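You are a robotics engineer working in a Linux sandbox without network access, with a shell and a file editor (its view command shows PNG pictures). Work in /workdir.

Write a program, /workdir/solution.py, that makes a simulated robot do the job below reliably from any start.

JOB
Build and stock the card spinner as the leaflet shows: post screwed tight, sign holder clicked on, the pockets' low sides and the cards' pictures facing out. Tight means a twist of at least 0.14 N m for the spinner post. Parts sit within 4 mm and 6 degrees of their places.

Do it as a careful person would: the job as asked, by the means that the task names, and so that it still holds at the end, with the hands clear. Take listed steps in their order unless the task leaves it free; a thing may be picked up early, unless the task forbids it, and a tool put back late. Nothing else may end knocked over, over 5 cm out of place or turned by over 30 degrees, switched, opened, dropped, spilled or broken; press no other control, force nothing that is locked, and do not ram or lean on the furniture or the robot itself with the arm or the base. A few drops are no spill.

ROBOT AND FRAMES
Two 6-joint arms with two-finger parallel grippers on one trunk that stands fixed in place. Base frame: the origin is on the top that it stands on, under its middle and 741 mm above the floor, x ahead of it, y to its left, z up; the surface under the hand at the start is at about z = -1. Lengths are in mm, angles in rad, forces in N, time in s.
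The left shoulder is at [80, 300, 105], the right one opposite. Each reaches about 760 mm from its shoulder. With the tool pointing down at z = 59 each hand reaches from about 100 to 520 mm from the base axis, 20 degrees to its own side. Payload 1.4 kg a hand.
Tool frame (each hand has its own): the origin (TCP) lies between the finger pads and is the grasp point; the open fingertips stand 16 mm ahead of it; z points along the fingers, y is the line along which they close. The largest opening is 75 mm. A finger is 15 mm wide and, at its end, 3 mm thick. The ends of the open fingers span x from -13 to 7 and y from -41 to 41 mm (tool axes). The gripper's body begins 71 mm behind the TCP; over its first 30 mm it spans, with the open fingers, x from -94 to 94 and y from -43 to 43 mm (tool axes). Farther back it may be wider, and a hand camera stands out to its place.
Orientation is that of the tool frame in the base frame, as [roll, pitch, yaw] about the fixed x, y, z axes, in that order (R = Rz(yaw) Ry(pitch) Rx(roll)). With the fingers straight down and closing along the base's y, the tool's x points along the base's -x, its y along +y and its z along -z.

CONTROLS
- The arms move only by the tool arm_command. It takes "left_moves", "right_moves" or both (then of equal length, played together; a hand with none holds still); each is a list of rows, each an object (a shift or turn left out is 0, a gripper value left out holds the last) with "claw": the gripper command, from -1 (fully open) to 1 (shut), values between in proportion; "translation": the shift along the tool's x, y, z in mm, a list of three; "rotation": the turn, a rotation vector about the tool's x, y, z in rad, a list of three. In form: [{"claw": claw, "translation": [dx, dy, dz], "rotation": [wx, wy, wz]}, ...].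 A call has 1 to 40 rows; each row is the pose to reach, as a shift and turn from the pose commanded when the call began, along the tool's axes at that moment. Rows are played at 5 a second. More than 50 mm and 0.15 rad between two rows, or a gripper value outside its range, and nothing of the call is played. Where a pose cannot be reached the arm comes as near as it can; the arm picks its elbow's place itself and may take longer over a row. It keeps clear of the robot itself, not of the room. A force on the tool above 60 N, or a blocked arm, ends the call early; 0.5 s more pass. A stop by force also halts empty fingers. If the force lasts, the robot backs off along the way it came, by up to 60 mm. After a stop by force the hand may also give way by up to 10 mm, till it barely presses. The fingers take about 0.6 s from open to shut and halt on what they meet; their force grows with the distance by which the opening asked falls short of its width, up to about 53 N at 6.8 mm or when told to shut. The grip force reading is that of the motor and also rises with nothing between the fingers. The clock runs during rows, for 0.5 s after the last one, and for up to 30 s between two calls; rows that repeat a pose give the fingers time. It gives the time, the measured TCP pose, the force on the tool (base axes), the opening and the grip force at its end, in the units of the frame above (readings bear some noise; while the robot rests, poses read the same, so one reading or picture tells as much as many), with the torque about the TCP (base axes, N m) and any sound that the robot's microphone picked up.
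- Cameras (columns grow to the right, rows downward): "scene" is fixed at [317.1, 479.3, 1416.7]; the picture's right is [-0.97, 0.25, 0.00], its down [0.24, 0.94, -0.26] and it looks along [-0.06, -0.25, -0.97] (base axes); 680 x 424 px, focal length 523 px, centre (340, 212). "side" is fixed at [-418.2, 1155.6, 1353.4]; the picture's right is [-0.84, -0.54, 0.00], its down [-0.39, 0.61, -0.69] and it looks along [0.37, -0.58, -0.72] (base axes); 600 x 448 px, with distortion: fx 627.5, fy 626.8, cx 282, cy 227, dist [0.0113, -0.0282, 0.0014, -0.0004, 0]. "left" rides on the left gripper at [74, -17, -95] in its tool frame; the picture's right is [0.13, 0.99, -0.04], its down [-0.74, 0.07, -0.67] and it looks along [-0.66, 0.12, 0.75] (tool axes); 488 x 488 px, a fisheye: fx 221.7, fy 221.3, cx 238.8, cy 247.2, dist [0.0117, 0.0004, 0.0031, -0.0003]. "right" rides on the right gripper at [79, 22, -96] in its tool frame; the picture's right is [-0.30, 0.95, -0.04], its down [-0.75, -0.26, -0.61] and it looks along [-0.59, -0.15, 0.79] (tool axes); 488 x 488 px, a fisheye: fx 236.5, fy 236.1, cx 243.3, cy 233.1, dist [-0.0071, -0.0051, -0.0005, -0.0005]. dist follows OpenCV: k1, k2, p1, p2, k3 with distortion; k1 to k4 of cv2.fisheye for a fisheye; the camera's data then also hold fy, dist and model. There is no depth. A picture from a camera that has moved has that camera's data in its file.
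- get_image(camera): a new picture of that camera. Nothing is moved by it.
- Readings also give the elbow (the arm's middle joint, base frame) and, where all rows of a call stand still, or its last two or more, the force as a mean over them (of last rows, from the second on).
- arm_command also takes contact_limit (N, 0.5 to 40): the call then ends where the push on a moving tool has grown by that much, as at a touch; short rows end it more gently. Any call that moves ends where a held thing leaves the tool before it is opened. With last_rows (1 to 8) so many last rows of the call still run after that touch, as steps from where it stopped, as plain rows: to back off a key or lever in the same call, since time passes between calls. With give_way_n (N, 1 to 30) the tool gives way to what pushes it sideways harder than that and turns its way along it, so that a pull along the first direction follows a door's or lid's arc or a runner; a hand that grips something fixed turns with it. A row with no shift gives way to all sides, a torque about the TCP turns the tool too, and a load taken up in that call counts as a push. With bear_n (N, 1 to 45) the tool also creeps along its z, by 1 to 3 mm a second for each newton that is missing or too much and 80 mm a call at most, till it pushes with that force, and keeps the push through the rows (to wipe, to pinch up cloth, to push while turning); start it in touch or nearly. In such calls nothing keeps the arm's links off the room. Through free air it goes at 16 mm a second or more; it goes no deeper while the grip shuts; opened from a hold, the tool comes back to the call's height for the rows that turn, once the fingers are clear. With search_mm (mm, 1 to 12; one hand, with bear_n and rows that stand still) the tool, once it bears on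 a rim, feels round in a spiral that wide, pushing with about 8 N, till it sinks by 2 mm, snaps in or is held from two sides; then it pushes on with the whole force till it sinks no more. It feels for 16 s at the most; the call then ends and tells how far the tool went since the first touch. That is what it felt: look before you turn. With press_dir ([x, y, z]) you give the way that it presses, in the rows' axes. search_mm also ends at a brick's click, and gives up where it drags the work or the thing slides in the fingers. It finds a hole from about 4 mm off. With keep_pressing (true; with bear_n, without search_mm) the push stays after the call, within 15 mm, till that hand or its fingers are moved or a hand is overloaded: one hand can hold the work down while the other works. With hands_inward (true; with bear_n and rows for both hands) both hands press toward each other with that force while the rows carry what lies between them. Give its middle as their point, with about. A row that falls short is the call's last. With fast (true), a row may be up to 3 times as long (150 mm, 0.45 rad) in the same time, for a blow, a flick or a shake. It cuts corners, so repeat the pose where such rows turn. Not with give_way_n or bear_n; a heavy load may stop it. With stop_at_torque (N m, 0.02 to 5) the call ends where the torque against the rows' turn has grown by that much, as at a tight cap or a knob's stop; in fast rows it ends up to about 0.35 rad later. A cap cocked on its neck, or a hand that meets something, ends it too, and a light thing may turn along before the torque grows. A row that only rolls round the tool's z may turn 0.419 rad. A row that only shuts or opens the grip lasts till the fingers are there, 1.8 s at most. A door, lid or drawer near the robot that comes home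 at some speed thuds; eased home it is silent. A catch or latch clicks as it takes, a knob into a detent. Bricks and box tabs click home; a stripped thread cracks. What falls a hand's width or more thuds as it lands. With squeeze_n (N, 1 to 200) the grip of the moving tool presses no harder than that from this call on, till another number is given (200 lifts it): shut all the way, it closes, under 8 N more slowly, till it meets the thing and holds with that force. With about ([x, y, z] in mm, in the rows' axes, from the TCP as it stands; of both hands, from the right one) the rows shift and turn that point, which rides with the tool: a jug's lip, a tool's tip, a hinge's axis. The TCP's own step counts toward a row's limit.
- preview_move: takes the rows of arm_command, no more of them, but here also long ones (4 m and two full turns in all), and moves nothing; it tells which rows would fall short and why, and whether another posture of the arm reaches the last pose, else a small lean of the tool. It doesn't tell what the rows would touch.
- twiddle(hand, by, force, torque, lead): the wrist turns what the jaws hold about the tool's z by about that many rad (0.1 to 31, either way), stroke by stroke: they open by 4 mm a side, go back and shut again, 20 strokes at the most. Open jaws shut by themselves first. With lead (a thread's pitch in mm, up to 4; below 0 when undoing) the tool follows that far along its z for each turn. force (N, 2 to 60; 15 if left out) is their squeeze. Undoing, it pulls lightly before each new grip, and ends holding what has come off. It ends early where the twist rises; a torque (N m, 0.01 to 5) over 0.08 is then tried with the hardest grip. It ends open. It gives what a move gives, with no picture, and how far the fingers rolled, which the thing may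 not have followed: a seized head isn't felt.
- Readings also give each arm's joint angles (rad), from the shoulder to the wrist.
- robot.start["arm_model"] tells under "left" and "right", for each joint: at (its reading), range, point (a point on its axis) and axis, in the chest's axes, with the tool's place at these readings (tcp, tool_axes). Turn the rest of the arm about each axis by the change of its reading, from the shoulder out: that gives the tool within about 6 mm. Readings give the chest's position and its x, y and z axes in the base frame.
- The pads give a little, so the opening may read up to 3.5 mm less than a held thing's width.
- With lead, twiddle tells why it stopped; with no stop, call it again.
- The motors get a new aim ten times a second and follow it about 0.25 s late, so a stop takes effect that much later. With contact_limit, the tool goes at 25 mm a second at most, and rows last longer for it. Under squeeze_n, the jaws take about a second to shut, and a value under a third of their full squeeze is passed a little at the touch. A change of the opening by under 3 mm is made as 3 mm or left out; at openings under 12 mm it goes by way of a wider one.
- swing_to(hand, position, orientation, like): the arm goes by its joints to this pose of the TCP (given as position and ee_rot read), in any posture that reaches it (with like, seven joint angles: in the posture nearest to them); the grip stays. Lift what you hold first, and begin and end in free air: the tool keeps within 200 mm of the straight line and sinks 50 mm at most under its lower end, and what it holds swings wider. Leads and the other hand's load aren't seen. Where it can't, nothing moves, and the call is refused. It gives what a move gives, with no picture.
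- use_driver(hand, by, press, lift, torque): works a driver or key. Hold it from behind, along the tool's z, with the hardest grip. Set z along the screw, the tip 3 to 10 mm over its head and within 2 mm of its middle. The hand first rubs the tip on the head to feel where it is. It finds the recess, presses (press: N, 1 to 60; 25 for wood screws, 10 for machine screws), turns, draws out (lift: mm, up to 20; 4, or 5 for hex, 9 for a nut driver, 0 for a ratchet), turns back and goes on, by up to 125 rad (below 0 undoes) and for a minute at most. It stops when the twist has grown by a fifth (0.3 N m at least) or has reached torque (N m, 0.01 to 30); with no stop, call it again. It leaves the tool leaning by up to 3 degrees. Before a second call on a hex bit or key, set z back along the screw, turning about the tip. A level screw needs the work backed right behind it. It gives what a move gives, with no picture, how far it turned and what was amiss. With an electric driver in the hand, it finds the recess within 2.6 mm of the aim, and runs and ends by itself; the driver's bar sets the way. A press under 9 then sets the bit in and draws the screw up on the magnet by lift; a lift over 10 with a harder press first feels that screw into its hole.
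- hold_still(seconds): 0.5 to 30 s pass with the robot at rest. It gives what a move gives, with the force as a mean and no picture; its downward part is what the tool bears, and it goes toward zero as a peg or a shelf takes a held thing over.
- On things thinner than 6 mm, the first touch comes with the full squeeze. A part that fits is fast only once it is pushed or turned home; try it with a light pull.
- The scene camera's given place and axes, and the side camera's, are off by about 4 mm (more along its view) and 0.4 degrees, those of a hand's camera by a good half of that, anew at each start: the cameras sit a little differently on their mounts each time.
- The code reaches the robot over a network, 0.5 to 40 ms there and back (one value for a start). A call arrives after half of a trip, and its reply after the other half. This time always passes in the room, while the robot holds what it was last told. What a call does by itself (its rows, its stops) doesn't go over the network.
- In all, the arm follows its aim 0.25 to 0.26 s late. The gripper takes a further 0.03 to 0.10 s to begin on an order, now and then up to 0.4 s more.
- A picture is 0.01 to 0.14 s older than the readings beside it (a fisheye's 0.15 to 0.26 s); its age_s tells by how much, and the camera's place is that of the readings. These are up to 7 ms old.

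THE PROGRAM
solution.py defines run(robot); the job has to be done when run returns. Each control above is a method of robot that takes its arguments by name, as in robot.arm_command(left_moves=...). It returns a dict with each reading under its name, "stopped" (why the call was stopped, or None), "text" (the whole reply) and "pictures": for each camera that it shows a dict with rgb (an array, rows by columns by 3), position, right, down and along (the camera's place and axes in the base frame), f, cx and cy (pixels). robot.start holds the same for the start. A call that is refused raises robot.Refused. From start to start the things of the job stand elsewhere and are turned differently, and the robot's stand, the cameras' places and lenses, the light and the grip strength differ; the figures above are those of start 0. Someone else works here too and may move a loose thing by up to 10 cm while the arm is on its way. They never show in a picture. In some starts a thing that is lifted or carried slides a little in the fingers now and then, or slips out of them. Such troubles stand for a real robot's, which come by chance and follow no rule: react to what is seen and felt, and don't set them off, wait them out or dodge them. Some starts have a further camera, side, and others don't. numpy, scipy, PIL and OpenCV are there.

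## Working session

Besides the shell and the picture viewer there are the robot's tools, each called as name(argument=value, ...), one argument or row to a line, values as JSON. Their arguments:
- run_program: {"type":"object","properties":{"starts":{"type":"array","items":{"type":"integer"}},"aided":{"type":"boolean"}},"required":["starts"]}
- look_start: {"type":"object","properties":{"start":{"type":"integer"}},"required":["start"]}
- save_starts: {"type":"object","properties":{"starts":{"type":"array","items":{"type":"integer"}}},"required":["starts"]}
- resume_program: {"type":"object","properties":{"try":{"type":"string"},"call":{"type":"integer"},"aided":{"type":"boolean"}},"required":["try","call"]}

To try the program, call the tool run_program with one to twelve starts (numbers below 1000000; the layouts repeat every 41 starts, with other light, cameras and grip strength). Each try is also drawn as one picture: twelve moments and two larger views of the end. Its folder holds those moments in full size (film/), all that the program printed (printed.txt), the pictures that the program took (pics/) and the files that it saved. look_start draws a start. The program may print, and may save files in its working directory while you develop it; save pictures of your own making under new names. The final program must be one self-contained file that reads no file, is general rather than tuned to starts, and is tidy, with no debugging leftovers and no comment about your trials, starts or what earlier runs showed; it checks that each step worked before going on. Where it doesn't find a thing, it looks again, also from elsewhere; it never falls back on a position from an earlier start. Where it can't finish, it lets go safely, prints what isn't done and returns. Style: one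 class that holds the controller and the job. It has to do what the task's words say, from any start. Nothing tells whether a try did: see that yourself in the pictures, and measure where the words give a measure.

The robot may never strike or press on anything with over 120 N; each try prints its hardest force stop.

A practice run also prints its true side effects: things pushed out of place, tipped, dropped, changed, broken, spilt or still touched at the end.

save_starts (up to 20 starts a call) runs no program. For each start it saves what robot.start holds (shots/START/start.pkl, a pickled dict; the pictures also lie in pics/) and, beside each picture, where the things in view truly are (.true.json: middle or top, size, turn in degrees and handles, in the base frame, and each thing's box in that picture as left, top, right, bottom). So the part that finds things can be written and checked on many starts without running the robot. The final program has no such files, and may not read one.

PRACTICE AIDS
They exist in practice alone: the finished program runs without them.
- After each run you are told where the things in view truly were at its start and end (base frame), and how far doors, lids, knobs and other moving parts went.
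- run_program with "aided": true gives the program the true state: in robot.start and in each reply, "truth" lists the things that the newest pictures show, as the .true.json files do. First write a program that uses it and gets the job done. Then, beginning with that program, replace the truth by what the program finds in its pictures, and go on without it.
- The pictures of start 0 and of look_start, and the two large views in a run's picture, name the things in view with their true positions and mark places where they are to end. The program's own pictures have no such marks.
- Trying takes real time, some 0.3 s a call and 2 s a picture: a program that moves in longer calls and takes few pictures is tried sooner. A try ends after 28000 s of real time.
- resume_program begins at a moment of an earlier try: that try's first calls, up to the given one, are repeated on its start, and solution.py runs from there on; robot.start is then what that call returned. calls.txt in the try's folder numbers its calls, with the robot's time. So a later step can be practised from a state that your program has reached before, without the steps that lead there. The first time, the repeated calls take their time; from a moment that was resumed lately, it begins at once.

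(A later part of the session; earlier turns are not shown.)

```bash
cd /workdir && cat src/p_hand.py
```

```text
    # ------------------------------------------------------------------------ planning a move

    def strain(self, hand, tool, gap, touching):
        """How near a tool pose brings an arm to the end of its reach, or to other things, and how
        much lower it takes one finger than the other."""
        joints = self.motors(hand, tool)
        room = joint_room(joints)
        clearance = self.clearance(hand, joints, gap, touching=touching) if room > 0.03 else -1
        if clearance < 0:
            return np.inf
        stretch = norm(chain(hand, joints)[0][3] - ARM_ROOT[hand])
        return (3 * max(0, 1 - clearance / 16) ** 2 + max(0, 2.5 - clearance) + max(0, 1 - room / 0.2) ** 2
                + max(0, stretch - 400) / 100 + 0.3 * joints[4] ** 2 + 30 * max(0, abs(tool[2, 1]) - 0.1))

    def way_out(self, hand, kind, pose, grip, touching=()):
        """The strain and the pose at which the open fingers are clear of a thing: above it, drawn
        back from it, or beside it."""
        tool = pose @ grip
        height = apply(pose, kind.shape.corners)[:, 2].max() - apply(tool, PAD * UP)[2] + 22
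        width = 18 - apply(inverse(grip), kind.shape.corners)[:, 0].min()
        ways = [(0.0, height * UP), (0.0, tool[:3, 2] * height / tool[2, 2]),
                (1.0, -width * unit(tool[:3, 0] * [1, 1, 0]) / abs(tool[2, 2]))]
        best = np.inf, shift(z=height) @ tool
        for detour, way in ways:
            if detour < best[0]:
                clear = shift(*way) @ tool
                best = min(best, (detour + self.strain(hand, clear, kind.opening, touching), clear), key=FIRST)
        return best

    def awkwardness(self, hand, kind, pose, grip, rise, touching):
        """The greatest strain in gripping a thing at a pose, lifting it there and leaving it."""
        worst = 0
        for height in (rise, 0):
            worst = max(worst, self.strain(hand, shift(z=height) @ pose @ grip, kind.opening, touching))
            if worst == np.inf:
                return worst
        return max(worst, self.way_out(hand, kind, pose, grip, touching)[0])

    def stack(self, thing):
        """A thing and all that sits on it."""
        return [thing] + [each for other in self.things if other.on is thing for each in self.stack(other)]

    def seats(self, kind):
        """The free seats for a kind of part on the spinner."""
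        parts = self.stack(self.foot)
        taken = [part.pose[:3, 3] for part in parts if part.kind.name.endswith(kind.name)]
        return [seat_on(host, pose, kind.depth) for host in parts if host.kind.name == kind.host for pose in kind.seats
                if all(norm((host.pose @ pose)[:3, 3] - place) > 20 for place in taken)]

    def headroom(self, seat):
        """How high over its seat a thing is clear of it."""
        return seat.depth + HOVER + 6 + self.size * (HIGH_WALL - LOW_WALL) * (seat.on.kind.name == "pocket")

    def is_shallow(self, kind, grip):
        """Whether a grip has the edge of a pocket or the sign by the fingertips alone."""
        return kind.thickness < 6 and apply(grip, PAD * UP)[2] > kind.shape.corners[:, 2].max() - 6

    def way_to_take(self, thing, hand, grip):
        """The cost of picking a thing up with a hand and grip, and its turn that the grip is for."""
        kind, (_, off_middle, height) = thing.kind, apply(grip, PAD * UP)
        strain, angle = min((self.awkwardness(hand, kind, thing.pose @ turn(2, angle), grip, kind.rise, [thing]), angle)
                            for angle in kind.alike)
        unsure = 1.5 * self.is_shallow(kind, grip) + max(0, height / self.size - 85) / 40
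        return strain + 2.5 * (1 + grip[2, 2]) + (off_middle / 30) ** 2 + unsure, angle

    def way_to_place(self, thing, hand, grip, seats):
        """The cost and the seat, of some, to which a hand takes a thing most easily in a grip."""
        swivelling = 2 if self.is_shallow(thing.kind, grip) else 10
        return min(((self.awkwardness(hand, thing.kind, seat.on.pose @ seat.pose, swivelled(grip, seat.swivel),
                                      self.headroom(seat), [thing, seat.on])
                     + (swivelling + 2 * abs(seat.swivel)) * (seat.swivel != 0), seat) for seat in seats),
                   key=FIRST, default=(np.inf, None))

    def spun_for(self, thing):
        """What is turned to bring a part within reach: the sign itself in its cup, or else the turntable."""
        return thing if thing is self.sign else self.turntable

    def plan(self, things, seats, spins=(0.0,)):
        """The least awkward way to take one of some things to one of some seats, after one of some spins."""
        spun, spinning = self.spun_for(things[0]), len(spins) > 1
        best, unspun, placings = SimpleNamespace(cost=np.inf), spun.pose, {}
        self.relocate(spun, shift(z=-1000 * spinning) @ unspun)    # as if spun out of the way
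        ways = [(0 if spinning and thing is spun else self.way_to_take(thing, hand, grip)[0], thing, hand, grip)
                for thing in things for grip in thing.kind.grips for hand in HANDS]
        for spin in sorted(spins, key=abs):
            self.relocate(spun, unspun @ turn(2, spin))
            toil, placings = (0.8 + 0.2 * abs(spin)) * (spin != 0), placings if spun is self.sign else {}
            for least, thing, hand, grip in sorted(ways, key=FIRST):
                if least + toil >= best.cost:
                    break
                if (hand, id(grip)) not in placings:
                    placings[hand, id(grip)] = self.way_to_place(thing, hand, grip, seats)
                placing, seat = placings[hand, id(grip)]
                if least + toil + placing < best.cost:
                    taking, angle = self.way_to_take(thing, hand, grip)
                    if taking + toil + placing < best.cost:
                        seat = seat_on(seat.on, seat.pose @ turn(2, -angle), seat.depth, seat.swivel)
                        best = SimpleNamespace(cost=taking + toil + placing, thing=thing, hand=hand, spin=spin,
                                               seat=seat, grip=turn(2, angle) @ grip)
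        self.relocate(spun, unspun)
        return best

    def resting_places(self, thing):
        """Free seats away from the spinner, where a part can be left and gripped anew."""
        kind = thing.kind
        if kind.name in ("pocket", "card"):
            row = CARD_ROW * (kind.name == "card")
            places = [(self.rack, (x, row, RACK), TAB, (0, np.pi)) for x in RACK_PLACES]
        else:
            yaws = np.arange(0, 180, 30) * DEG if kind.name == "sign" else np.arange(0, 360, 90) * DEG
            places = [(self.board, place, 0, yaws) for place in rim(60, 0, 4)[:, :3]]
            places += [(self.rack, (x, 42, RACK), 0, yaws) for x in RACK_PLACES[::2]]
        seats = [seat_on(on, upright(self.size * np.array(place), yaw), self.size * depth)
                 for on, place, depth, yaws in places for yaw in yaws]

        def is_free(seat):
            corners = apply(seat.on.pose @ seat.pose, kind.shape.corners)
            return all(distance_to(shape, apply(inverse(pose), corners)).min() > 12
                       for shape, pose in self.bodies(thing, seat.on))

        return list(filter(is_free, seats))

    def plan_relay(self, thing, seats, spins):
        """The least awkward way to set a thing down so that it can be taken on to one of some seats."""
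        options, pose = [(np.inf, None)], thing.pose
        for place in self.resting_places(thing):
            first = self.plan([thing], [place])
            if first.cost < min(options, key=FIRST)[0]:
                thing.pose = place.on.pose @ place.pose
                options.append((first.cost + self.plan([thing], seats, spins).cost, first))
                thing.pose = pose
        return min(options, key=FIRST)

    def plan_room(self, thing):
        """A way to set the holder or the sign aside, if the stocked spinner would keep the hands from it."""
        pose, places = thing.pose, []
        below = self.holder.kind.seats[0] if thing is self.sign else np.eye(4)
        seats = [seat_on(self.post, below @ each, thing.kind.depth) for each in thing.kind.seats]
        self.add("stock", self.turntable.pose)
        cost = min(self.way_to_take(thing, hand, grip)[0] for grip in thing.kind.grips for hand in HANDS)
        if cost > (6 if thing is self.sign else 2.6):
            for place in self.resting_places(thing):
                thing.pose = place.on.pose @ place.pose
                places += [place] if self.plan([thing], seats).cost < 3 else []
        thing.pose = pose
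        self.things.pop()
        return self.plan([thing], places)

    def plan_spin(self, spun, angle):
        """The hand, the part and the grip that turn a thing farthest toward an angle, and the steps of that turn."""
        unspun, steps = spun.pose, []
        options = [(0.0, hand, part, turn(2, alike) @ grip) for part in self.stack(spun) if len(self.stack(part)) == 1
                   for grip in part.kind.grips if abs(apply(grip, PAD * UP)[1]) < 1
                   for alike in part.kind.alike for hand in HANDS]
        for step in np.linspace(0, angle, int(abs(angle) / 0.11) + 2):
            self.relocate(spun, unspun @ turn(2, step))
            going = [(max(cost, self.awkwardness(hand, part.kind, part.pose, grip, 0, [part]) + 1 + grip[2, 2]),
                      hand, part, grip) for cost, hand, part, grip in options]
            going = [option for option in going if option[0] < (4.5 if spun is self.sign else 3)]
            if not going:
                break
            options, steps = going, steps + [step]
        self.relocate(spun, unspun)
        return *min(options, key=lambda option: option[0] + (option[2].kind.name != "pocket"))[1:], steps

    def seats_for(self, thing):
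        """The free seats for a part; the sign may be turned in the fingers on the way."""
        seats = self.seats(thing.kind)
        return seats + [seat_on(seat.on, seat.pose, seat.depth, angle * DEG)
                        for seat in seats[::2] for angle in (-48, -32, -16, 16, 32, 48) if thing is self.sign]

    def plan_regrip(self, thing):
        """The way to take hold of a part in its seat again, by a grip as upright as may be if it is to be
        pushed; failing others, by the last one."""
        seat, ways = thing.move.seat, [(99.0, thing.move.hand, thing.move.grip)]
        for hand, grip in itertools.product(HANDS, thing.kind.grips):
            cost, angle = self.way_to_take(thing, hand, grip)
            ways.append((cost + 6 * norm(grip[:2, 2]) * (thing is not self.post), hand, turn(2, angle) @ grip))
        cost, hand, grip = min(ways, key=FIRST)
        return SimpleNamespace(cost=cost, thing=thing, hand=hand, spin=0.0, seat=seat, grip=grip)

    def plan_held(self, hand, seats):
        """The way for a thing that is already in a hand: to one of some seats, or else to a resting place."""
        thing, grip = self.arms[hand].held, inverse(self.arms[hand].in_hand)
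        cost, seat = self.way_to_place(thing, hand, grip, seats)
        if cost == np.inf:
            cost, seat = self.way_to_place(thing, hand, grip, self.resting_places(thing))
        return SimpleNamespace(cost=cost, thing=thing, hand=hand, spin=0.0, seat=seat, grip=grip)

    def next_move(self, waiting):
        """The plan for the next of some parts of one kind: to its seat, or to a better place."""
        kind, bare = waiting[0].kind, len(self.stack(self.turntable)) == 1
        seats, spins = self.seats_for(waiting[0]), [0.0]
        for hand, arm in self.arms.items():
            if arm.held:
                return self.plan_held(hand, seats if arm.held.kind is kind else [])
        if self.root(waiting[0]) is self.foot:
            return self.plan_regrip(waiting[0])
        for thing in (self.holder, self.sign) if bare and kind.name == "pocket" else ():
            if (move := self.plan_room(thing)).cost < np.inf:
                return move
        waiting = [thing for thing in waiting if not thing.on] or waiting    # what is astray comes first
        if kind.name == "sign":
            spins += self.plan_spin(self.sign, 1.6)[3][3::2] + self.plan_spin(self.sign, -1.6)[3][3::2]
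        elif waiting[0].on and not bare:
            spins = np.arange(-168, 181, 12) * DEG
        move = self.plan(waiting, seats, spins)
        if move.cost > (15 if kind.name == "sign" else 5):    # the sign barely stands by itself
            cost, relay = min((self.plan_relay(thing, self.seats(kind), spins) for thing in waiting), key=FIRST)
            move = relay if cost + 1 < move.cost else move
        return move
```

```bash
cd /workdir && cat src/r_steps.py; cat dev/t115.py
```

```text
    # ------------------------------------------------------------------------ the job's steps

    def arc(self, hand, grip):
        """The longest clockwise run of grips, around the post's axis, that a hand can go through."""
        grips = [turn(2, angle * DEG) @ grip for angle in range(0, -360, -6)]
        axis = shift(*self.post.pose[:3, 3])
        free = [self.strain(hand, axis @ each, self.post.kind.opening, [self.post]) < 4 for each in grips]
        runs = itertools.groupby(zip(free * 2, grips * 2), key=lambda pair: pair[0])
        run = max(([each for _, each in pairs] for reached, pairs in runs if reached), key=len, default=[])
        return run[max(0, len(run) // 2 - 15):][:31]

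    def twist_exceeds(self, torque, sureness=4.0):
        """Whether the mean of some of the latest twists is over a torque, by a multiple of its noise.
        The first turns go freely, and show the joints' friction."""
        excess = np.array(self.twists[:-25:-1]) - np.median(self.twists[:50]) - torque
        return any((excess.cumsum() > sureness * TWIST_NOISE * np.sqrt(np.arange(len(excess)) + 1))[1:])

    def screw_on(self, hand):
        """Turns the held post on its stud, stroke by stroke, till it is tight; tells whether it is.
        Once it binds the strokes are short, for the foot may turn along; then it is pressed down harder."""
        arm, post, press = self.arms[hand], self.post, 4.0
        arc = self.arc(hand, shift(z=THREAD / 2) @ inverse(arm.in_hand))
        *off_axis, height = apply(inverse(arm.in_hand), PAD * UP)
        if len(arc) < 7 or norm(off_axis) > 6 or height > self.size * POST_SHOULDER - 9:
            raise RuntimeError("the post cannot be turned in this grip")
        first = min(np.argmin([norm(difference(grip, self.tool(hand))[3:]) for grip in arc]), len(arc) - 4)
        for left in range(480 // len(arc), -1, -1):
            aims, binding = [self.motors(hand, shift(*post.pose[:3, 3] + arm.bias) @ grip) for grip in arc], 0
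            for end in range(first + 3, len(arc), 3):
                self.play(hand, aims[end - 2:end + 1], press=press)
                self.twists.append(self.reply[hand + "_torque"][2])
                tight, binding = self.twist_exceeds(TIGHT, min(left, 4)), binding + self.twist_exceeds(TIGHT / 2)
                if tight or binding > 3:
                    break
            plog('TWIST', press, np.array(self.twists[-((end - first) // 3):]) - np.median(self.twists[:50]))  #D
            self.play(hand, [arm.aim], press=0)
            self.move_fingers(hand, post.kind.opening)
            before = self.turntable.pose
            if not self.refit_stack(self.foot, [self.look(each) for each in HANDS]):
                raise RuntimeError("the foot has slid away")
            plog('STANDING', tr('post'), tr('foot'))  #D
            if tight:
                return True
            if norm(difference(self.turntable.pose, before)[3:]) > 0.15:
                press = min(press + 6, 16)
            self.play(hand, aims[end::-1], press=0)
            self.settle(hand, shift(*post.pose[:3, 3]) @ arc[0], PAD * UP, 1.6)
            self.move_fingers(hand, 0)
            if not self.holds(hand, post.kind):
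                break
            first = 0
        return False

    def click_on(self, hand):
        """Presses the held holder down, harder and harder, as far as the wrist can in this posture.
        Tells whether it was heard to snap on."""
        arm = self.arms[hand]
        for press in np.arange(6, min(52, MOST_GIVE / abs(give(hand, arm.aim)).max()), 3):
            if self.heard & CLICKS or not self.play(hand, [arm.aim], press=press):
                break
        plog('PRESS', press, self.seen_from(self.holder.pose, hand), self.heard)  #D
        self.play(hand, [arm.aim], press=0)
        return bool(self.heard & CLICKS)

    def spin(self, spun, angle):
        """Turns the turntable, by a pocket or a card on it, or the sign in its cup toward an angle."""
        hand, part, grip, steps = self.plan_spin(spun, angle)
        if len(steps) < 2:
            raise RuntimeError(f"no hand can turn the {spun.kind.name}")
        plog('SPIN', hand, part.kind.name, angle / DEG, steps[-1] / DEG)  #D
        self.take_hold(hand, part, grip)
        grip = inverse(spun.pose) @ self.tool(hand)
        tools = [spun.pose @ turn(2, step) @ grip for step in steps[-1] * eased(1.5 * len(steps))]
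        self.play(hand, [self.motors(hand, shift(*self.arms[hand].bias) @ tool) for tool in tools], press=1.5)
        self.relocate(spun, spun.pose @ turn(2, steps[-1]))
        self.let_go(hand)
        self.refit(spun, [self.look(hand)])

    def swivel(self, hand, seat):
        """Turns the lightly held sign upright in the fingers: its stem's end rests against the side
        of the holder, and the hand pushes on round that point as hard as it takes."""
        arm, goal = self.arms[hand], seat.on.pose @ seat.pose
        grip = swivelled(inverse(arm.in_hand), seat.swivel)
        ahead = unit((goal @ grip @ arm.in_hand - goal)[:3, 3] * [1, 1, 0])
        tool = shift(*(seat.depth - 13) * UP - 16 * self.size * ahead) @ goal @ grip
        length, slant, force = apply(grip, PAD * UP)[2], abs(seat.swivel), 0.5

        def leaning(angle, back=0.0):
            return shift(*length * (np.cos(angle) - 1) * UP - (length * np.sin(angle) + back) * ahead) @ tool

        self.carry(hand, leaning(slant, 14))
        self.settle(hand, leaning(slant, 8), PAD * UP, 1.0)
        while slant > -force * DEG and force < 5:
            joints = self.motors(hand, shift(*arm.bias) @ leaning(slant - 3 * DEG))
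            way = np.cos(slant / 2) * ahead + np.sin(slant / 2) * UP
            self.play(hand, [joints + force * give(hand, joints, way)] * 2, squeeze_n=2)
            behind = (apply(tool, PAD * UP) - apply(self.tool(hand), PAD * UP)) @ ahead
            before, slant = slant, min(slant, np.arcsin(np.clip(behind / length, -1, 1)))
            force += 0.4 * (before - slant < 2 * DEG)
            plog('SWIVEL', slant / DEG, force)  #D
        arm.in_hand = inverse(swivelled(grip, -np.sign(seat.swivel) * (slant + force * DEG)))
        self.glide(hand, [leaning(slant, 6), shift(z=28) @ leaning(slant, 8)], 30, squeeze_n=self.sign.kind.squeeze)

    def true_up(self, hand, card, seat):
        """Sways a card back that has fallen forward in its pocket, and draws a pocket upright that has
        tipped back on its loose tab. Tells whether the card is still seated."""
        for more in range(3):
            slant = to_vector(inverse(seat.on.pose) @ card.pose)[4]
            if -3.3 * DEG < slant < 1.2 * DEG:
                break
            plog('RIGHT', slant / DEG)  #D
            self.take_hold(hand, card, card.move.grip)
            card.pose, grip = seat.on.pose @ seat.pose, inverse(self.arms[hand].in_hand)
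            sways = [5.5 + more, 0.7 + more] if slant < 0 else [-0.7 * more]
            self.glide(hand, [card.pose @ turn(1, angle * DEG) @ grip for angle in sways], 20)
            self.let_go(hand)
            if not self.is_seated(hand, card, seat):
                return False
        card.kind, card.pose = self.kinds["stocked card"], seat.on.pose @ shift(z=self.size * POCKET_FLOOR)
        return True

    def carry_out(self, move):
        """Takes a part to a seat, or farther into the one that it is in, makes it fast, and checks that
        it sits there. What is cocked on the spindle's shoulder is taken off first."""
        hand, thing, seat = move.hand, move.thing, move.seat
        cocked = thing.kind.on_spindle and (thing.pose - seat.on.pose @ seat.pose)[2, 3] > seat.depth - 25
        plog('MOVE', thing.kind.name, hand, move.cost, 'to', seat.on.kind.name, 'pitch', round(np.arctan2(-move.grip[2, 0], -move.grip[2, 2]) / DEG), apply(move.grip, PAD * UP).round(), 'swivel', round(seat.swivel / DEG), 'call', DEV.calls, 't', self.reply['time_s'])  #D
        if self.root(thing) is self.foot and not cocked:
            self.take_hold(hand, thing, move.grip)
            self.slide_home(hand, seat.on.pose @ seat.pose)
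        else:
            if not self.arms[hand].held:
                self.take_hold(hand, thing, move.grip)
                self.lift(hand)
            if seat.swivel:
                self.swivel(hand, seat)
            self.heard.clear()
            self.insert(hand, seat)
        thing.pose, thing.on, thing.move = seat.on.pose @ seat.pose, seat.on if seat.depth else None, move
        if thing is self.post and seat.on is self.foot:
            thing.pose = thing.pose @ shift(z=-self.size * THREAD)
            fast = self.screw_on(hand)
        else:
            fast = seat.on is not self.post or self.click_on(hand)
        self.let_go(hand)
        done = self.is_seated(hand, thing, seat) and fast
        if done and seat.on.kind.name == "pocket":
            done = self.true_up(hand, thing, seat)
        if not done:
            thing.on = None if thing.kind.loose else thing.on
            raise RuntimeError(f"the {thing.kind.name} is not home yet")
        thing.home = self.root(thing) is self.foot

    def recover(self, thing):
        """After a mishap, takes the arms clear and finds the spinner and a part afresh."""
        for hand, arm in self.arms.items():
            if arm.held and arm.held.on:
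                self.let_go(hand)
            elif not (arm.held and self.holds(hand, arm.held.kind)):
                arm.held, arm.load = None, 0.0
                self.move_fingers(hand, min(arm.gap + 14, OPEN))
        self.park_both()
        self.find_again(self.foot)
        if thing.kind.loose and self.root(thing) is self.foot:    # a loose fit is not forced, but put in anew
            thing.on = None
        if self.root(thing) is not self.foot and not any(arm.held for arm in self.arms.values()):
            self.find_again(self.root(thing))

    def mount(self, parts):
        """Puts all the parts of one kind on the spinner."""
        mishaps = 0
        while waiting := [part for part in parts if not part.home]:
            move = self.next_move(waiting)
            if move.cost == np.inf:
                raise RuntimeError(f"no hand can take the {waiting[0].kind.name} to its place")
            try:
                if move.spin:
                    self.spin(self.spun_for(move.thing), move.spin)
                else:
                    self.carry_out(move)
            except RuntimeError as mishap:
                plog('MISHAP', mishap, 'call', DEV.calls); dev_state(self, 'mishap%d' % DEV.calls)  #D
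                mishaps += 1
                if mishaps > MISHAPS or move.thing.stuck:
                    raise
                print(f"Looking again: {mishap}.")
                self.recover(move.thing)
            self.park_both()
            DEV.n += 1; dev_state(self, '%s%d' % (parts[0].kind.name.split()[-1], len(waiting)) + 's' * bool(move.spin))  #D

    def park_both(self):
        for hand in HANDS * 2:
            if not self.arms[hand].held:
                self.park(hand)

    def steps(self):
        """The leaflet's steps, each with its parts."""
        return {"the bearing on the foot": [self.bearing], "the turntable on the bearing": [self.turntable],
                "the post screwed tight": [self.post], "the pockets in their slots": self.pockets,
                "the cards in the pockets": self.cards, "the holder clicked on": [self.holder],
                "the sign in its holder": [self.sign]}

    def give_up(self):
        """Sets down what a hand still holds, and takes the arms clear."""
        for hand, arm in self.arms.items():
            if arm.held and not arm.held.on and self.holds(hand, arm.held.kind):
                move = self.plan_held(hand, [])
                with contextlib.suppress(RuntimeError):
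                    if move.cost < np.inf:
                        self.insert(hand, move.seat)
                pose = self.tool(hand) @ arm.in_hand
                with contextlib.suppress(RuntimeError):
                    self.slide_home(hand, shift(z=self.floor - pose[2, 3]) @ pose)    # till it rests on something
            if arm.held:
                self.let_go(hand)
        self.park_both()

    def build(self):
        """Goes through the steps, and tells what is not done at the end."""
        try:
            self.park_both()
            for parts in self.steps().values():
                self.mount(parts)
        except Exception as trouble:    # whatever it is, the hands let go safely
            plog(traceback.format_exc()); dev_state(self, 'fail')  #D
            print(f"Stopping: {trouble}.")
            with contextlib.suppress(RuntimeError, self.robot.Refused):
                self.give_up()
        undone = [step for step, parts in self.steps().items() if not all(part.home for part in parts)]
        print(f"Not done: {', '.join(undone)}." if undone else "The spinner is built and stocked.")
from lib import *
import lib
lib.plog=lambda *a:None
job=statejob('059_start437','card2')
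W=[c for c in job.cards if not c.home]
def lean_to(c,a):
    p=c.pose[:3,3];r=upright(p,heading(job.rack.pose));c.pose=r@turn(1,a*DEG)@inverse(r)@upright(p,heading(c.pose))
for c in W: print(c.pose[:3,3],c.pose[:3,2])
def show(m): print(m.cost,m.hand,m.thing.pose[:3,3],m.spin/DEG,m.seat.on.kind.name,apply(m.grip,PAD*UP),np.arctan2(-m.grip[2,0],-m.grip[2,2])/DEG)
for ls in ((6,0),(6,6)):
    for c,a in zip(W,ls): lean_to(c,a)
    t=time.time();m=job.next_move(W);show(m);print(time.time()-t)
    for a in (-6,0,6):
        lean_to(m.thing,a);print('  ',a,[round(joint_room(job.motors(m.hand,shift(z=z)@m.thing.pose@m.grip)),3) for z in (0,22,45)])
seen=set()
for f in sorted(glob.glob('/workdir/runs/0[567]*/state_card5.pkl'))[::-1]:
    r=f.split('/')[-2];L=int(r.split('start')[1])%41
    if L in seen or r<'058': continue
    seen.add(L);job=statejob(r,'card5');o=[]
    for c in (job.cards[0],job.cards[-1]):
        for a in (-6,6):
            lean_to(c,a);o.append(min(job.way_to_take(c,h,g)[0] for h in HANDS for g in c.kind.grips[:45]))
    if max(o)>2.5: print(L,r,np.array(o))
print(len(seen))
```

```bash
cd /workdir && cat src/n_ctrl.py; sed -n 1,140p src/o_plan.py
```

```text
# ---------------------------------------------------------------------------- the robot and its job

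OPEN, HOVER = 75.0, 6.0
TOP_MIDDLE, TOP_EXTENT = (300, 0), (330, 820)    # the part of the top that the hands reach
# Rounds of places, off the middle of a seat, at which a part is tried.
SEARCH = 1.5 * np.array([[(0, 0), (0, 1), (0, -1)], [(0, 0), (1, 0), (-1, 0)], [(0, 0), (1, 1), (-1, -1)],
                         [(0, 0), (1, -1), (-1, 1)], [(0, 2), (0, -2), (2, 0)]])
# How a held thing may have slid, a little or far: down and aside (mm), and round the pads (degrees).
SLIDES = [(range(-10, 21, 5), [0], range(-16, 17, 8)), (range(-12, 49, 6), range(-12, 13, 6), range(-48, 49, 8))]
CLEARNESS = (0.45, 0.42, 0.3)    # the share of a held part's outline that has to show, in one view after another
SWAYS = (0.0, 2.5, -2.5, 4.5, -4.5, 0.0)
TIGHT, TWIST_NOISE = 0.14, 0.033    # N m
MOST_GIVE = 0.4    # rad: how far a motor may lag behind its aim
CLICKS = {"snap", "click"}
MISHAPS = 4    # how many are put right in one step of the job before it is given up
REST = np.array([0.0, -0.35, 0.1, 1.3, 0.0, 0.0])
PARKED = np.array([0.0, -0.55, -0.05, 1.4, 0.0, 0.0])
FIRST = operator.itemgetter(0)
OTHER = {"left": "right", "right": "left"}
MIRROR = {"left": np.ones(6), "right": np.array([-1.0, 1, 1, 1, -1, -1])}
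# High postures of the left arm, between the arms' roots, from which it overlooks the top.
OVERLOOKS = np.array([(-0.6, -0.1, 0.2, 1.4, 0.6, 1.2), (-0.7, 0.1, -0.4, 1.3, -0.2, 1.5),
                      (-0.4, -0.3, 0.4, 0.8, -0.3, 0.6), (0.0, -0.4, 0.3, 1.4, -0.6, -0.6),
                      (0.0, -0.5, 0.2, 1.4, -0.5, -1.1), (-0.4, -0.2, 0.1, 1.3, -0.4, -1.1),
                      (-0.5, 0.2, -0.6, 1.4, -0.2, -1.1), (-0.3, -0.1, 0.1, 1.4, 0.8, -1.5),
                      (-0.4, -0.2, 0.2, 1.4, 0.7, -0.9), REST])
# Others, from which it sees the end of the top on its own side.
SIDE_LOOKS = np.array([(0.1, -0.6, 0.1, 1.4, 0.5, -1.5), (-0.1, -0.2, -0.1, 1.4, 0.8, -1.9),
                       (0.1, -0.7, -0.2, 1.4, 0.6, -1.7), (-0.3, -0.4, 0.3, 1.4, 1.2, 1.8)])


class SpinnerJob:
    """Drives the arms, keeps track of the parts, and builds the spinner."""

    def __init__(self, robot):
        self.robot = robot
        self.arms = {hand: SimpleNamespace(error=arm_error(hand, np.zeros(15)), swing=None, held=None,
                                           load=0.0, bias=np.zeros(3), space=[None])
                     for hand in HANDS}
        self.size, self.floor, self.things, self.twists, self.heard = 0.94, -5.0, [], [], set()
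        self.kinds, self.rng = kit(self.size), np.random.default_rng(0)
        self.note(robot.start)
        for arm in self.arms.values():
            arm.aim, arm.sent, arm.press = arm.joints, arm.read, 0.0

    # ------------------------------------------------------------------------ moving

    def note(self, reply):
        """Takes over a reply's readings."""
        self.reply = reply
        self.heard |= {sound for sound in CLICKS if sound in reply.get("text", "").partition("heard:")[2]}
        for hand, arm in self.arms.items():
            arm.read = shift(*reply[hand + "_position"])
            arm.read[:3, :3] = Rotation.from_euler("xyz", reply[hand + "_ee_rot"]).as_matrix()
            arm.joints, arm.gap = solve(hand, arm.read), reply[hand + "_finger_gap"]
            swing = arm.joints[0]
            arm.swing = np.clip(swing if arm.swing is None else arm.swing,
                                swing - FIRST_JOINT_PLAY, swing + FIRST_JOINT_PLAY)

    def sag(self, hand, joints):
        return sag(hand, joints, self.arms[hand].load)

    def bent(self, hand):
        """The joint angles with the play and sag that the motors do not see."""
        arm = self.arms[hand]
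        return np.r_[arm.swing, arm.joints[1:]] + self.sag(hand, arm.joints)

    def tool(self, hand):
        """Where the tool truly is."""
        return true_pose(hand, self.bent(hand), self.arms[hand].error)

    def eye(self, hand):
        """Where a hand's camera is."""
        return (self.tool(hand) @ self.arms[hand].mount)[:3, 3]

    def motors(self, hand, tool):
        """The motor angles at which the tool truly has a pose."""
        error = self.arms[hand].error
        joints = solve(hand, inverse(error.root) @ tool)
        return joints - error.joints - self.sag(hand, joints)

    def play(self, hand, aims, gap=None, press=None, **options):
        """Commands a series of motor angles; tells whether the arm followed to the end.

        The soft joints are aimed so far beyond them that they bear what is held, or press down."""
        arm, steps = self.arms[hand], []
        press = -arm.load if press is None else press
        sent, force = arm.sent, arm.press
        for aim in aims + aims[-1:] * int(abs(press - force) / 3 + 1 - len(aims)):
            force += np.clip(press - force, -3, 3)
            beyond = np.clip(aim + force * give(hand, aim), JOINT_LOW, JOINT_HIGH)
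            way = difference(forward(hand, beyond), sent)
            count = int(max(norm(way[:3]) / 49, norm(way[3:]) / 0.147)) + 1
            for _ in range(count):
                sent = nudged(sent, way / count)
                steps.append((aim, sent, force))
        claw = {} if gap is None else {"claw": float(1 - 2 * gap / OPEN)}
        for first in range(0, len(steps), 40):
            vectors = [to_vector(inverse(arm.sent) @ step[1]).tolist() for step in steps[first:first + 40]]
            rows = [{"translation": vector[:3], "rotation": vector[3:], **claw} for vector in vectors]
            self.note(self.robot.arm_command(**{hand + "_moves": rows}, **options))
            arm.aim, arm.sent, arm.press = steps[first + len(rows) - 1]
            dev_call(self, hand, len(rows))  #D
            if self.reply["stopped"] or "out of reach" in self.reply["text"]:
                self.aim_afresh(hand)
                return False
        return True

    def aim_afresh(self, hand):
        """Makes the present pose the commanded one, from which later rows count."""
        arm = self.arms[hand]
        arm.aim = np.clip(arm.joints, JOINT_LOW, JOINT_HIGH)
        arm.sent, arm.press = forward(hand, arm.aim), 0.0
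        angles = Rotation.from_matrix(arm.sent[:3, :3]).as_euler("xyz")
        self.note(self.robot.swing_to(hand=hand, position=arm.sent[:3, 3].tolist(),
                                      orientation=angles.tolist()))
        dev_call(self, hand, 0)  #D

    def follow(self, hand, postures, pace=1.0, **options):
        """Moves by the joints through postures, easing in and out."""
        aims, start = [], self.arms[hand].aim
        for goal in postures:
            poses = [forward(hand, joints) for joints in np.linspace(start, goal, 9)]
            steps = np.array([difference(*pair) for pair in zip(poses, poses[1:])])
            rows = 8 * max(norm(steps[:, :3]).max() / 45, norm(steps[:, 3:]).max() / 0.135) / pace
            aims += [start + (goal - start) * part for part in eased(rows)]
            start = goal
        return self.play(hand, aims, **options)

    def glide(self, hand, tools, speed=50.0, **options):
        """Moves the tool along straight lines through poses."""
        arm, aims = self.arms[hand], []
        start = forward(hand, arm.aim)
        for tool in tools:
            joints = self.motors(hand, shift(*arm.bias) @ tool)
            if joint_room(joints) < -0.1:
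                raise RuntimeError("a pose is out of reach")
            way = difference(forward(hand, joints), start)
            rows = max(5 * norm(way[:3]) / speed, norm(way[3:]) / 0.1)
            aims += [solve(hand, nudged(start, way * part)) for part in eased(rows)]
            start = nudged(start, way)
        return self.play(hand, aims, **options)

    def settle(self, hand, tool, point, tolerance=0.5, stroke=4.0):
        """Brings a point of the tool's frame to its place. Each try comes from above, so that the
        joints' friction leaves the same miss, and the next one allows for it."""
        arm = self.arms[hand]
        for attempt in range(7):
            miss = apply(tool, point) - apply(self.tool(hand), point)
            if attempt: DEV.miss.append(miss.round(1))  #D
            if attempt:
                if norm(miss * [1, 1, 0.4]) < tolerance:
                    break
                arm.bias = np.clip(arm.bias + miss * (1.0 if attempt == 1 else 0.7), -8, 8)
            self.glide(hand, [shift(z=stroke) @ tool, tool], 30)
        plog('   settle', *DEV.miss, 'bias', self.arms[hand].bias.round(1)); DEV.miss = []  #D

    def move_fingers(self, hand, gap, squeeze=200):
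        self.play(hand, [self.arms[hand].aim] * 4, gap, press=0, squeeze_n=squeeze)

    # ------------------------------------------------------------------------ looking

    def look(self, hand):
        """A view through a hand's camera, once the arm has come to rest."""
        before = self.tool(hand)  #D
        self.note(self.robot.hold_still(seconds=0.5))
        DEV.log.append(('look', hand, self.arms[hand].aim.copy(), self.arms[hand].joints.copy(), {k: v for k, v in self.reply.items() if k not in ('pictures', 'truth')}, difference(self.tool(hand), before)))  #D
        picture = self.robot.get_image(camera=hand)["pictures"][hand]
        view = SimpleNamespace(hand=hand, rgb=np.array(picture["rgb"]), lens=lens_of(picture),
                               mount=inverse(self.arms[hand].read) @ camera_pose(picture),
                               joints=self.bent(hand),
                               stance={each: (self.bent(each), self.arms[each].gap) for each in HANDS})
        dev_view(self, view)  #D
        return self.situate(prepare(view))

    def situate(self, view):
        """Works out where a view was taken from, and where the arms were."""
        arm = self.arms[view.hand]
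        arm.mount = nudged(view.mount, arm.error.mount)
        view.pose = true_pose(view.hand, view.joints, arm.error) @ arm.mount
        pads = itertools.product((-20, -15, -10), view.stance[view.hand][1] * np.array([-0.5, 0.5]),
                                 (-25, -30, -35, -40))
        view.finger_pixels = project(view.lens, apply(inverse(arm.mount), list(pads)))
        view.robot = []
        for hand, (joints, gap) in view.stance.items():
            error = self.arms[hand].error
            view.robot += arm_bodies(hand, joints + error.joints, gap, error.root)
        return view

    def calibrate(self, views):
        """Finds the arms' errors from views, and the places of the room that these show."""
        matches = match_views(views)
        errors = calibrate(views, matches)
        for hand in HANDS:
            self.arms[hand].error = errors[hand]
            plog(hand, errors[hand].joints / DEG, errors[hand].root[:3, 3], errors[hand].mount[:3], len(matches[0]))  #D
        for view in views:
            self.situate(view)
        return point_cloud(views, matches)

    def overlook(self):
        """Raises both hands and takes views of the whole top."""
        for hand, arm in self.arms.items():
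            raised = solve(hand, nudged(arm.read, np.r_[0, 0, 45, -0.14 * chain(hand, arm.joints)[1][1]]))
            self.follow(hand, [np.minimum(raised, JOINT_HIGH), np.r_[arm.joints[0], REST[1:]]], gap=OPEN)
        for hand in HANDS:
            self.follow(hand, [REST])
            self.aim_afresh(hand)
        views = []
        for hand in HANDS:
            for posture in OVERLOOKS:
                self.follow(hand, [posture * MIRROR[hand]])
                views.append(self.look(hand))
        return views

    # ------------------------------------------------------------------------ keeping clear

    def bodies(self, *but):
        return [(thing.kind.shape, thing.pose) for thing in self.things
                if not any(thing is other for other in but)]

    def balls(self, hand, joints, gap):
        """The middles and radii of balls that fill an arm, and of points on what it holds."""
        arm = self.arms[hand]
        bent = joints + self.sag(hand, joints)
        middles, radii = arm_balls(hand, bent + arm.error.joints, gap, arm.mount)
        load = np.zeros((0, 3))
        if arm.held:
            load = apply(true_pose(hand, bent, arm.error) @ arm.in_hand, arm.held.kind.shape.edges[::3, :3])
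        return np.vstack([apply(arm.error.root, middles), load]), np.r_[radii, np.zeros(len(load))]

    def space_of(self, hand):
        """The balls that fill a resting arm."""
        arm = self.arms[hand]
        if arm.space[0] is not arm.aim:
            middles, radii = self.balls(hand, arm.aim, OPEN)
            arm.space = arm.aim, middles[(radii > 6) | (radii == 0)], radii[(radii > 6) | (radii == 0)]
        return arm.space[1:]

    def clearance(self, hand, joints, gap=None, touching=()):
        """The least distance from an arm and its load to all else. The fingers and the load may
        meet the things that they are touching."""
        arm = self.arms[hand]
        middles, radii = self.balls(hand, joints, arm.gap if gap is None else gap)
        bulky = np.arange(len(radii)) < np.count_nonzero(radii) - 2 * len(FINGER_BALLS)
        local = apply(inverse(self.zone.pose), middles[2:])[:, :2]
        others, their_radii = self.space_of(OTHER[hand])
        own = self_clearance(hand, middles, radii)
        if own < 45:    # the robot guards itself too, by its motors' angles
            own = min(own, self_clearance(hand, *arm_balls(hand, joints, OPEN, arm.mount)))
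        gaps = [(middles[:, 2] - radii - self.floor - np.where(bulky, 25, -25 if touching else 8))[2:],
                np.minimum(local - self.zone.low, self.zone.high - local).min(1) - radii[2:],
                self.clutter.query(middles, distance_upper_bound=100)[0] - radii - 14,
                (cdist(middles, others) - their_radii).min(1) - radii - 30, own,
                (middles[LINK_BALLS - 2] - ARM_ROOT[hand]) @ turn(2, joints[0])[:3, 0] - 35]    # wrist to first axis
        middles, radii, bulky = middles[1:], radii[1:], bulky[1:]    # the shoulder stays where it is
        for each in self.things:
            shape, local = each.kind.shape, apply(inverse(each.pose), middles)
            near = norm(local - shape.middle) < shape.reach + radii + 30
            if any(each is touched for touched in touching):
                near &= bulky
            if each is not arm.held and near.any():
                gaps.append(distance_to(shape, local[near]) - radii[near])
        self.why = int(np.argmin([each.min() for each in gaps]))  #D
        return min(each.min() for each in gaps)

    def route(self, hand, goal):
        """Postures by which an arm gets to a goal, clear of everything."""
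        start = self.arms[hand].aim
        ends = [(forward(hand, joints)[:3, 3], self.clearance(hand, joints)) for joints in (start, goal)]

        def clear(a, b, margin):
            count = int(abs(a - b).max() / 0.025) + 2
            for joints in self.rng.permutation(np.linspace(a, b, count)):
                place = forward(hand, joints)[:3, 3]
                need = min([margin] + [min(room, 6) - 2 + norm(place - end) / 10 for end, room in ends])
                if self.clearance(hand, joints) < need:
                    return False
            return True

        def escapes(joints):
            pose = forward(hand, joints)
            ways = [shift(z=up) @ pose @ shift(z=-back) for up, back in ((40, 0), (0, 50), (60, 40), (120, 0))]
            ways = [np.minimum(solve(hand, way), JOINT_HIGH) for way in ways]
            ways += [joints - [0, lift, bend, 0, 0, 0] for lift, bend in ((0.15, 0.1), (0.3, 0), (0.3, 0.25))]
            ways += [np.r_[joints[0], PARKED[1:4], joints[4:]], np.r_[joints[0], PARKED[1:]]]
            ways += list(joints + self.rng.normal(size=(8, 6)) * 0.2 - [0, 0.2, 0, 0, 0, 0])
            return [way for way in ways if joint_room(way) >= 0]

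        for margin in (25, 15, 7):
            if clear(start, goal, margin):
                return [goal]
            outs, ins = ([end] + [way for way in escapes(end) if clear(end, way, margin)]
                         for end in (start, goal))
            pairs = sorted(itertools.product(outs, ins),
                           key=lambda pair: norm(np.diff([start, *pair, goal], axis=0)).sum())
            for out, back in pairs:
                if clear(out, back, margin):
                    return [way for way in (out, back) if way is not start and way is not goal] + [goal]
        # Failing that, these ways branch out at random till two of them meet.
        trees = [[ways[:1]] + [[ways[0], way] for way in ways[1:]] for ways in (outs, ins)]
        for side in [0, 1] * 250:
            path = trees[side][self.rng.integers(len(trees[side]))]
            way = path[-1] + self.rng.normal(size=6) * self.rng.choice([0.04, 0.15]) - [0, 0.05, 0, 0, 0, 0]
            if joint_room(way) >= 0 and clear(path[-1], way, 7):
                trees[side].append(path + [way])
                other = min(trees[1 - side], key=lambda each: norm(each[-1] - way))
                if clear(way, other[-1], 7):
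                    return (path + [way] + other[::-1])[::1 - 2 * side][1:]
        return None

    def travel(self, hand, goal, gap=None):
        """Goes to a posture by a clear route; tells whether it got there."""
        arm, postures = self.arms[hand], self.route(hand, goal)
        plog('route', hand, postures and len(postures), goal)  #D
        arm.bias = np.zeros(3)
        return bool(postures) and self.follow(hand, postures, 0.7 if arm.held else 1.0, gap=gap)

    def berth(self, hand):
        """An arm's raised posture, swung as far aside as there is room."""
        postures = [(PARKED + [swing, 0, 0, 0, 0, 0]) * MIRROR[hand] for swing in (0.9, 0.6, 0.3)]
        return next((joints for joints in postures if self.clearance(hand, joints, OPEN) > 28), PARKED)

    def park(self, hand):
        """Takes an arm up and out of the way."""
        berth = self.berth(hand)
        if norm(self.arms[hand].aim - berth) > 0.05:
            self.travel(hand, berth)

    # ------------------------------------------------------------------------ finding the parts

    def viewpoints(self, hand, points, distance, bodies, avoid=(), height=0.8):
        """Postures from which a hand's camera sees points, the best first: near the distance and
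        the height (an angle), and from other directions than the eyes to avoid."""
        target, mount, options = np.mean(points, 0), self.arms[hand].mount, []
        lows, highs = (0.8, -np.pi, 0.2, -0.6, -0.2, -0.9), (2.4, np.pi, 1.45, 0.6, 0.25, 0.9)
        for far, yaw, rise, pan, tilt, roll in self.rng.uniform(lows, highs, (2500, 6)):
            look = hand_pose(target, yaw, np.pi / 2 - rise) @ shift(z=-far * distance)
            tool = look @ turn(2, roll) @ turn(0, 0.6 * pan) @ turn(1, 0.22 + tilt) @ shift(*-mount[:3, 3])
            joints = self.motors(hand, tool)
            if joint_room(joints) > 0.02:
                apart = min([1.1] + [norm(unit(eye - target) + look[:3, 2]) for eye in avoid])
                options.append((abs(np.log(far)) + 0.5 * abs(rise - height) - apart, joints, look[:3, 3]))
        other = self.arms[OTHER[hand]]
        bodies = bodies + arm_bodies(OTHER[hand], other.aim + other.error.joints, other.gap, other.error.root)
        clear = ((cost + 2 * hidden(points, eye, bodies).mean(), joints)
                 for cost, joints, eye in sorted(options, key=FIRST) if self.clearance(hand, joints, OPEN) > 30)
        return [joints for _, joints in sorted(itertools.islice(clear, 80), key=FIRST)]

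    def aim_camera(self, hand, points, distance, bodies=(), avoid=(), height=0.8):
        """Moves a hand's camera to see points; tells whether it could."""
        postures = self.viewpoints(hand, points, distance, list(bodies), avoid, height)
        return any(self.travel(hand, joints, OPEN) for joints in postures[:3])
```

```bash
cd /workdir && ls runs | grep 072; cat runs/072_start1011/printed.txt | head -20; tail -25 runs/072_start1011/calls.txt | cut -c1-220; grep -n "card" src/d_parts.py
```

```text
072_start1010
072_start1011
072_start1012
072_start1013
072_start1014
072_start1015
072_start1016
072_start1017
072_start1018
072_start1019
Looking again: the pocket is not home yet.
Looking again: a pose is out of reach.
Stopping: a pose is out of reach.
Not done: the cards in the pockets, the holder clicked on, the sign in its holder.
1050 2064.5 s arm_command
1051 2068.7 s arm_command
1052 2101.4 s arm_command
1053 2102.4 s hold_still
1054 2102.4 s get_image
1055 2107.7 s arm_command
1056 2109.0 s arm_command
1057 2110.3 s arm_command
1058 2111.6 s arm_command
1059 2113.0 s arm_command
1060 2114.3 s arm_command
1061 2116.4 s arm_command
1062 2117.7 s arm_command
1063 2119.0 s arm_command
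1064 2120.3 s arm_command
1065 2121.7 s arm_command
1066 2123.0 s arm_command
1067 2124.3 s arm_command
1068 2125.6 s arm_command
1069 2127.5 s arm_command
1070 2128.9 s arm_command
1071 2129.6 s arm_command
1072 2130.3 s arm_command
1073 2131.8 s arm_command
1074 2139.3 s arm_command
6:# in the middle of its underside. The low side of a pocket and the picture of a card face along x.
38:        "card": shape_of([box((-1.5, 1.5), (-43.7, 43.7), (0, CARD))]),
39:        "stocked card": shape_of([hull(np.vstack([frame((-3, 3), (-43.7, 43.7), 0),    # all that it sways through
41:        "stock": shape_of([drum(98, 0, DISC + POCKET_FLOOR + CARD, 104)]),    # the room that pockets and cards take
65:        "card": ("white", [box((-1, 1), (-41, 41), (88, 92))], any_way, level, 0.01),
69:    traits.update({name: (None, [rack], any_way, level, 0.01) for name in ("stocked card", "stock", "rack")})
85:        "card": ([(0, y, CARD - z) for y in (0, -24, 24) for z in (18, 28, 38)], 3.0, one_way, 25, 22),
86:        "stocked card": ([(0.7, 0, CARD - 18)], 3.0, one_way, 25, 22),
93:    kinds["stocked card"].opening += 12
103:        "card": ("pocket", [shift(0.8, 0, POCKET_FLOOR) @ turn(1, -2.5 * DEG)], LOW_WALL - POCKET_FLOOR),
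106:        vars(kinds[name]).update(host=host, depth=size * depth, stand_off=6.0 * (name == "card"),
108:                                 on_spindle=name in ("bearing", "turntable"), loose=name in ("pocket", "card", "sign"))
```

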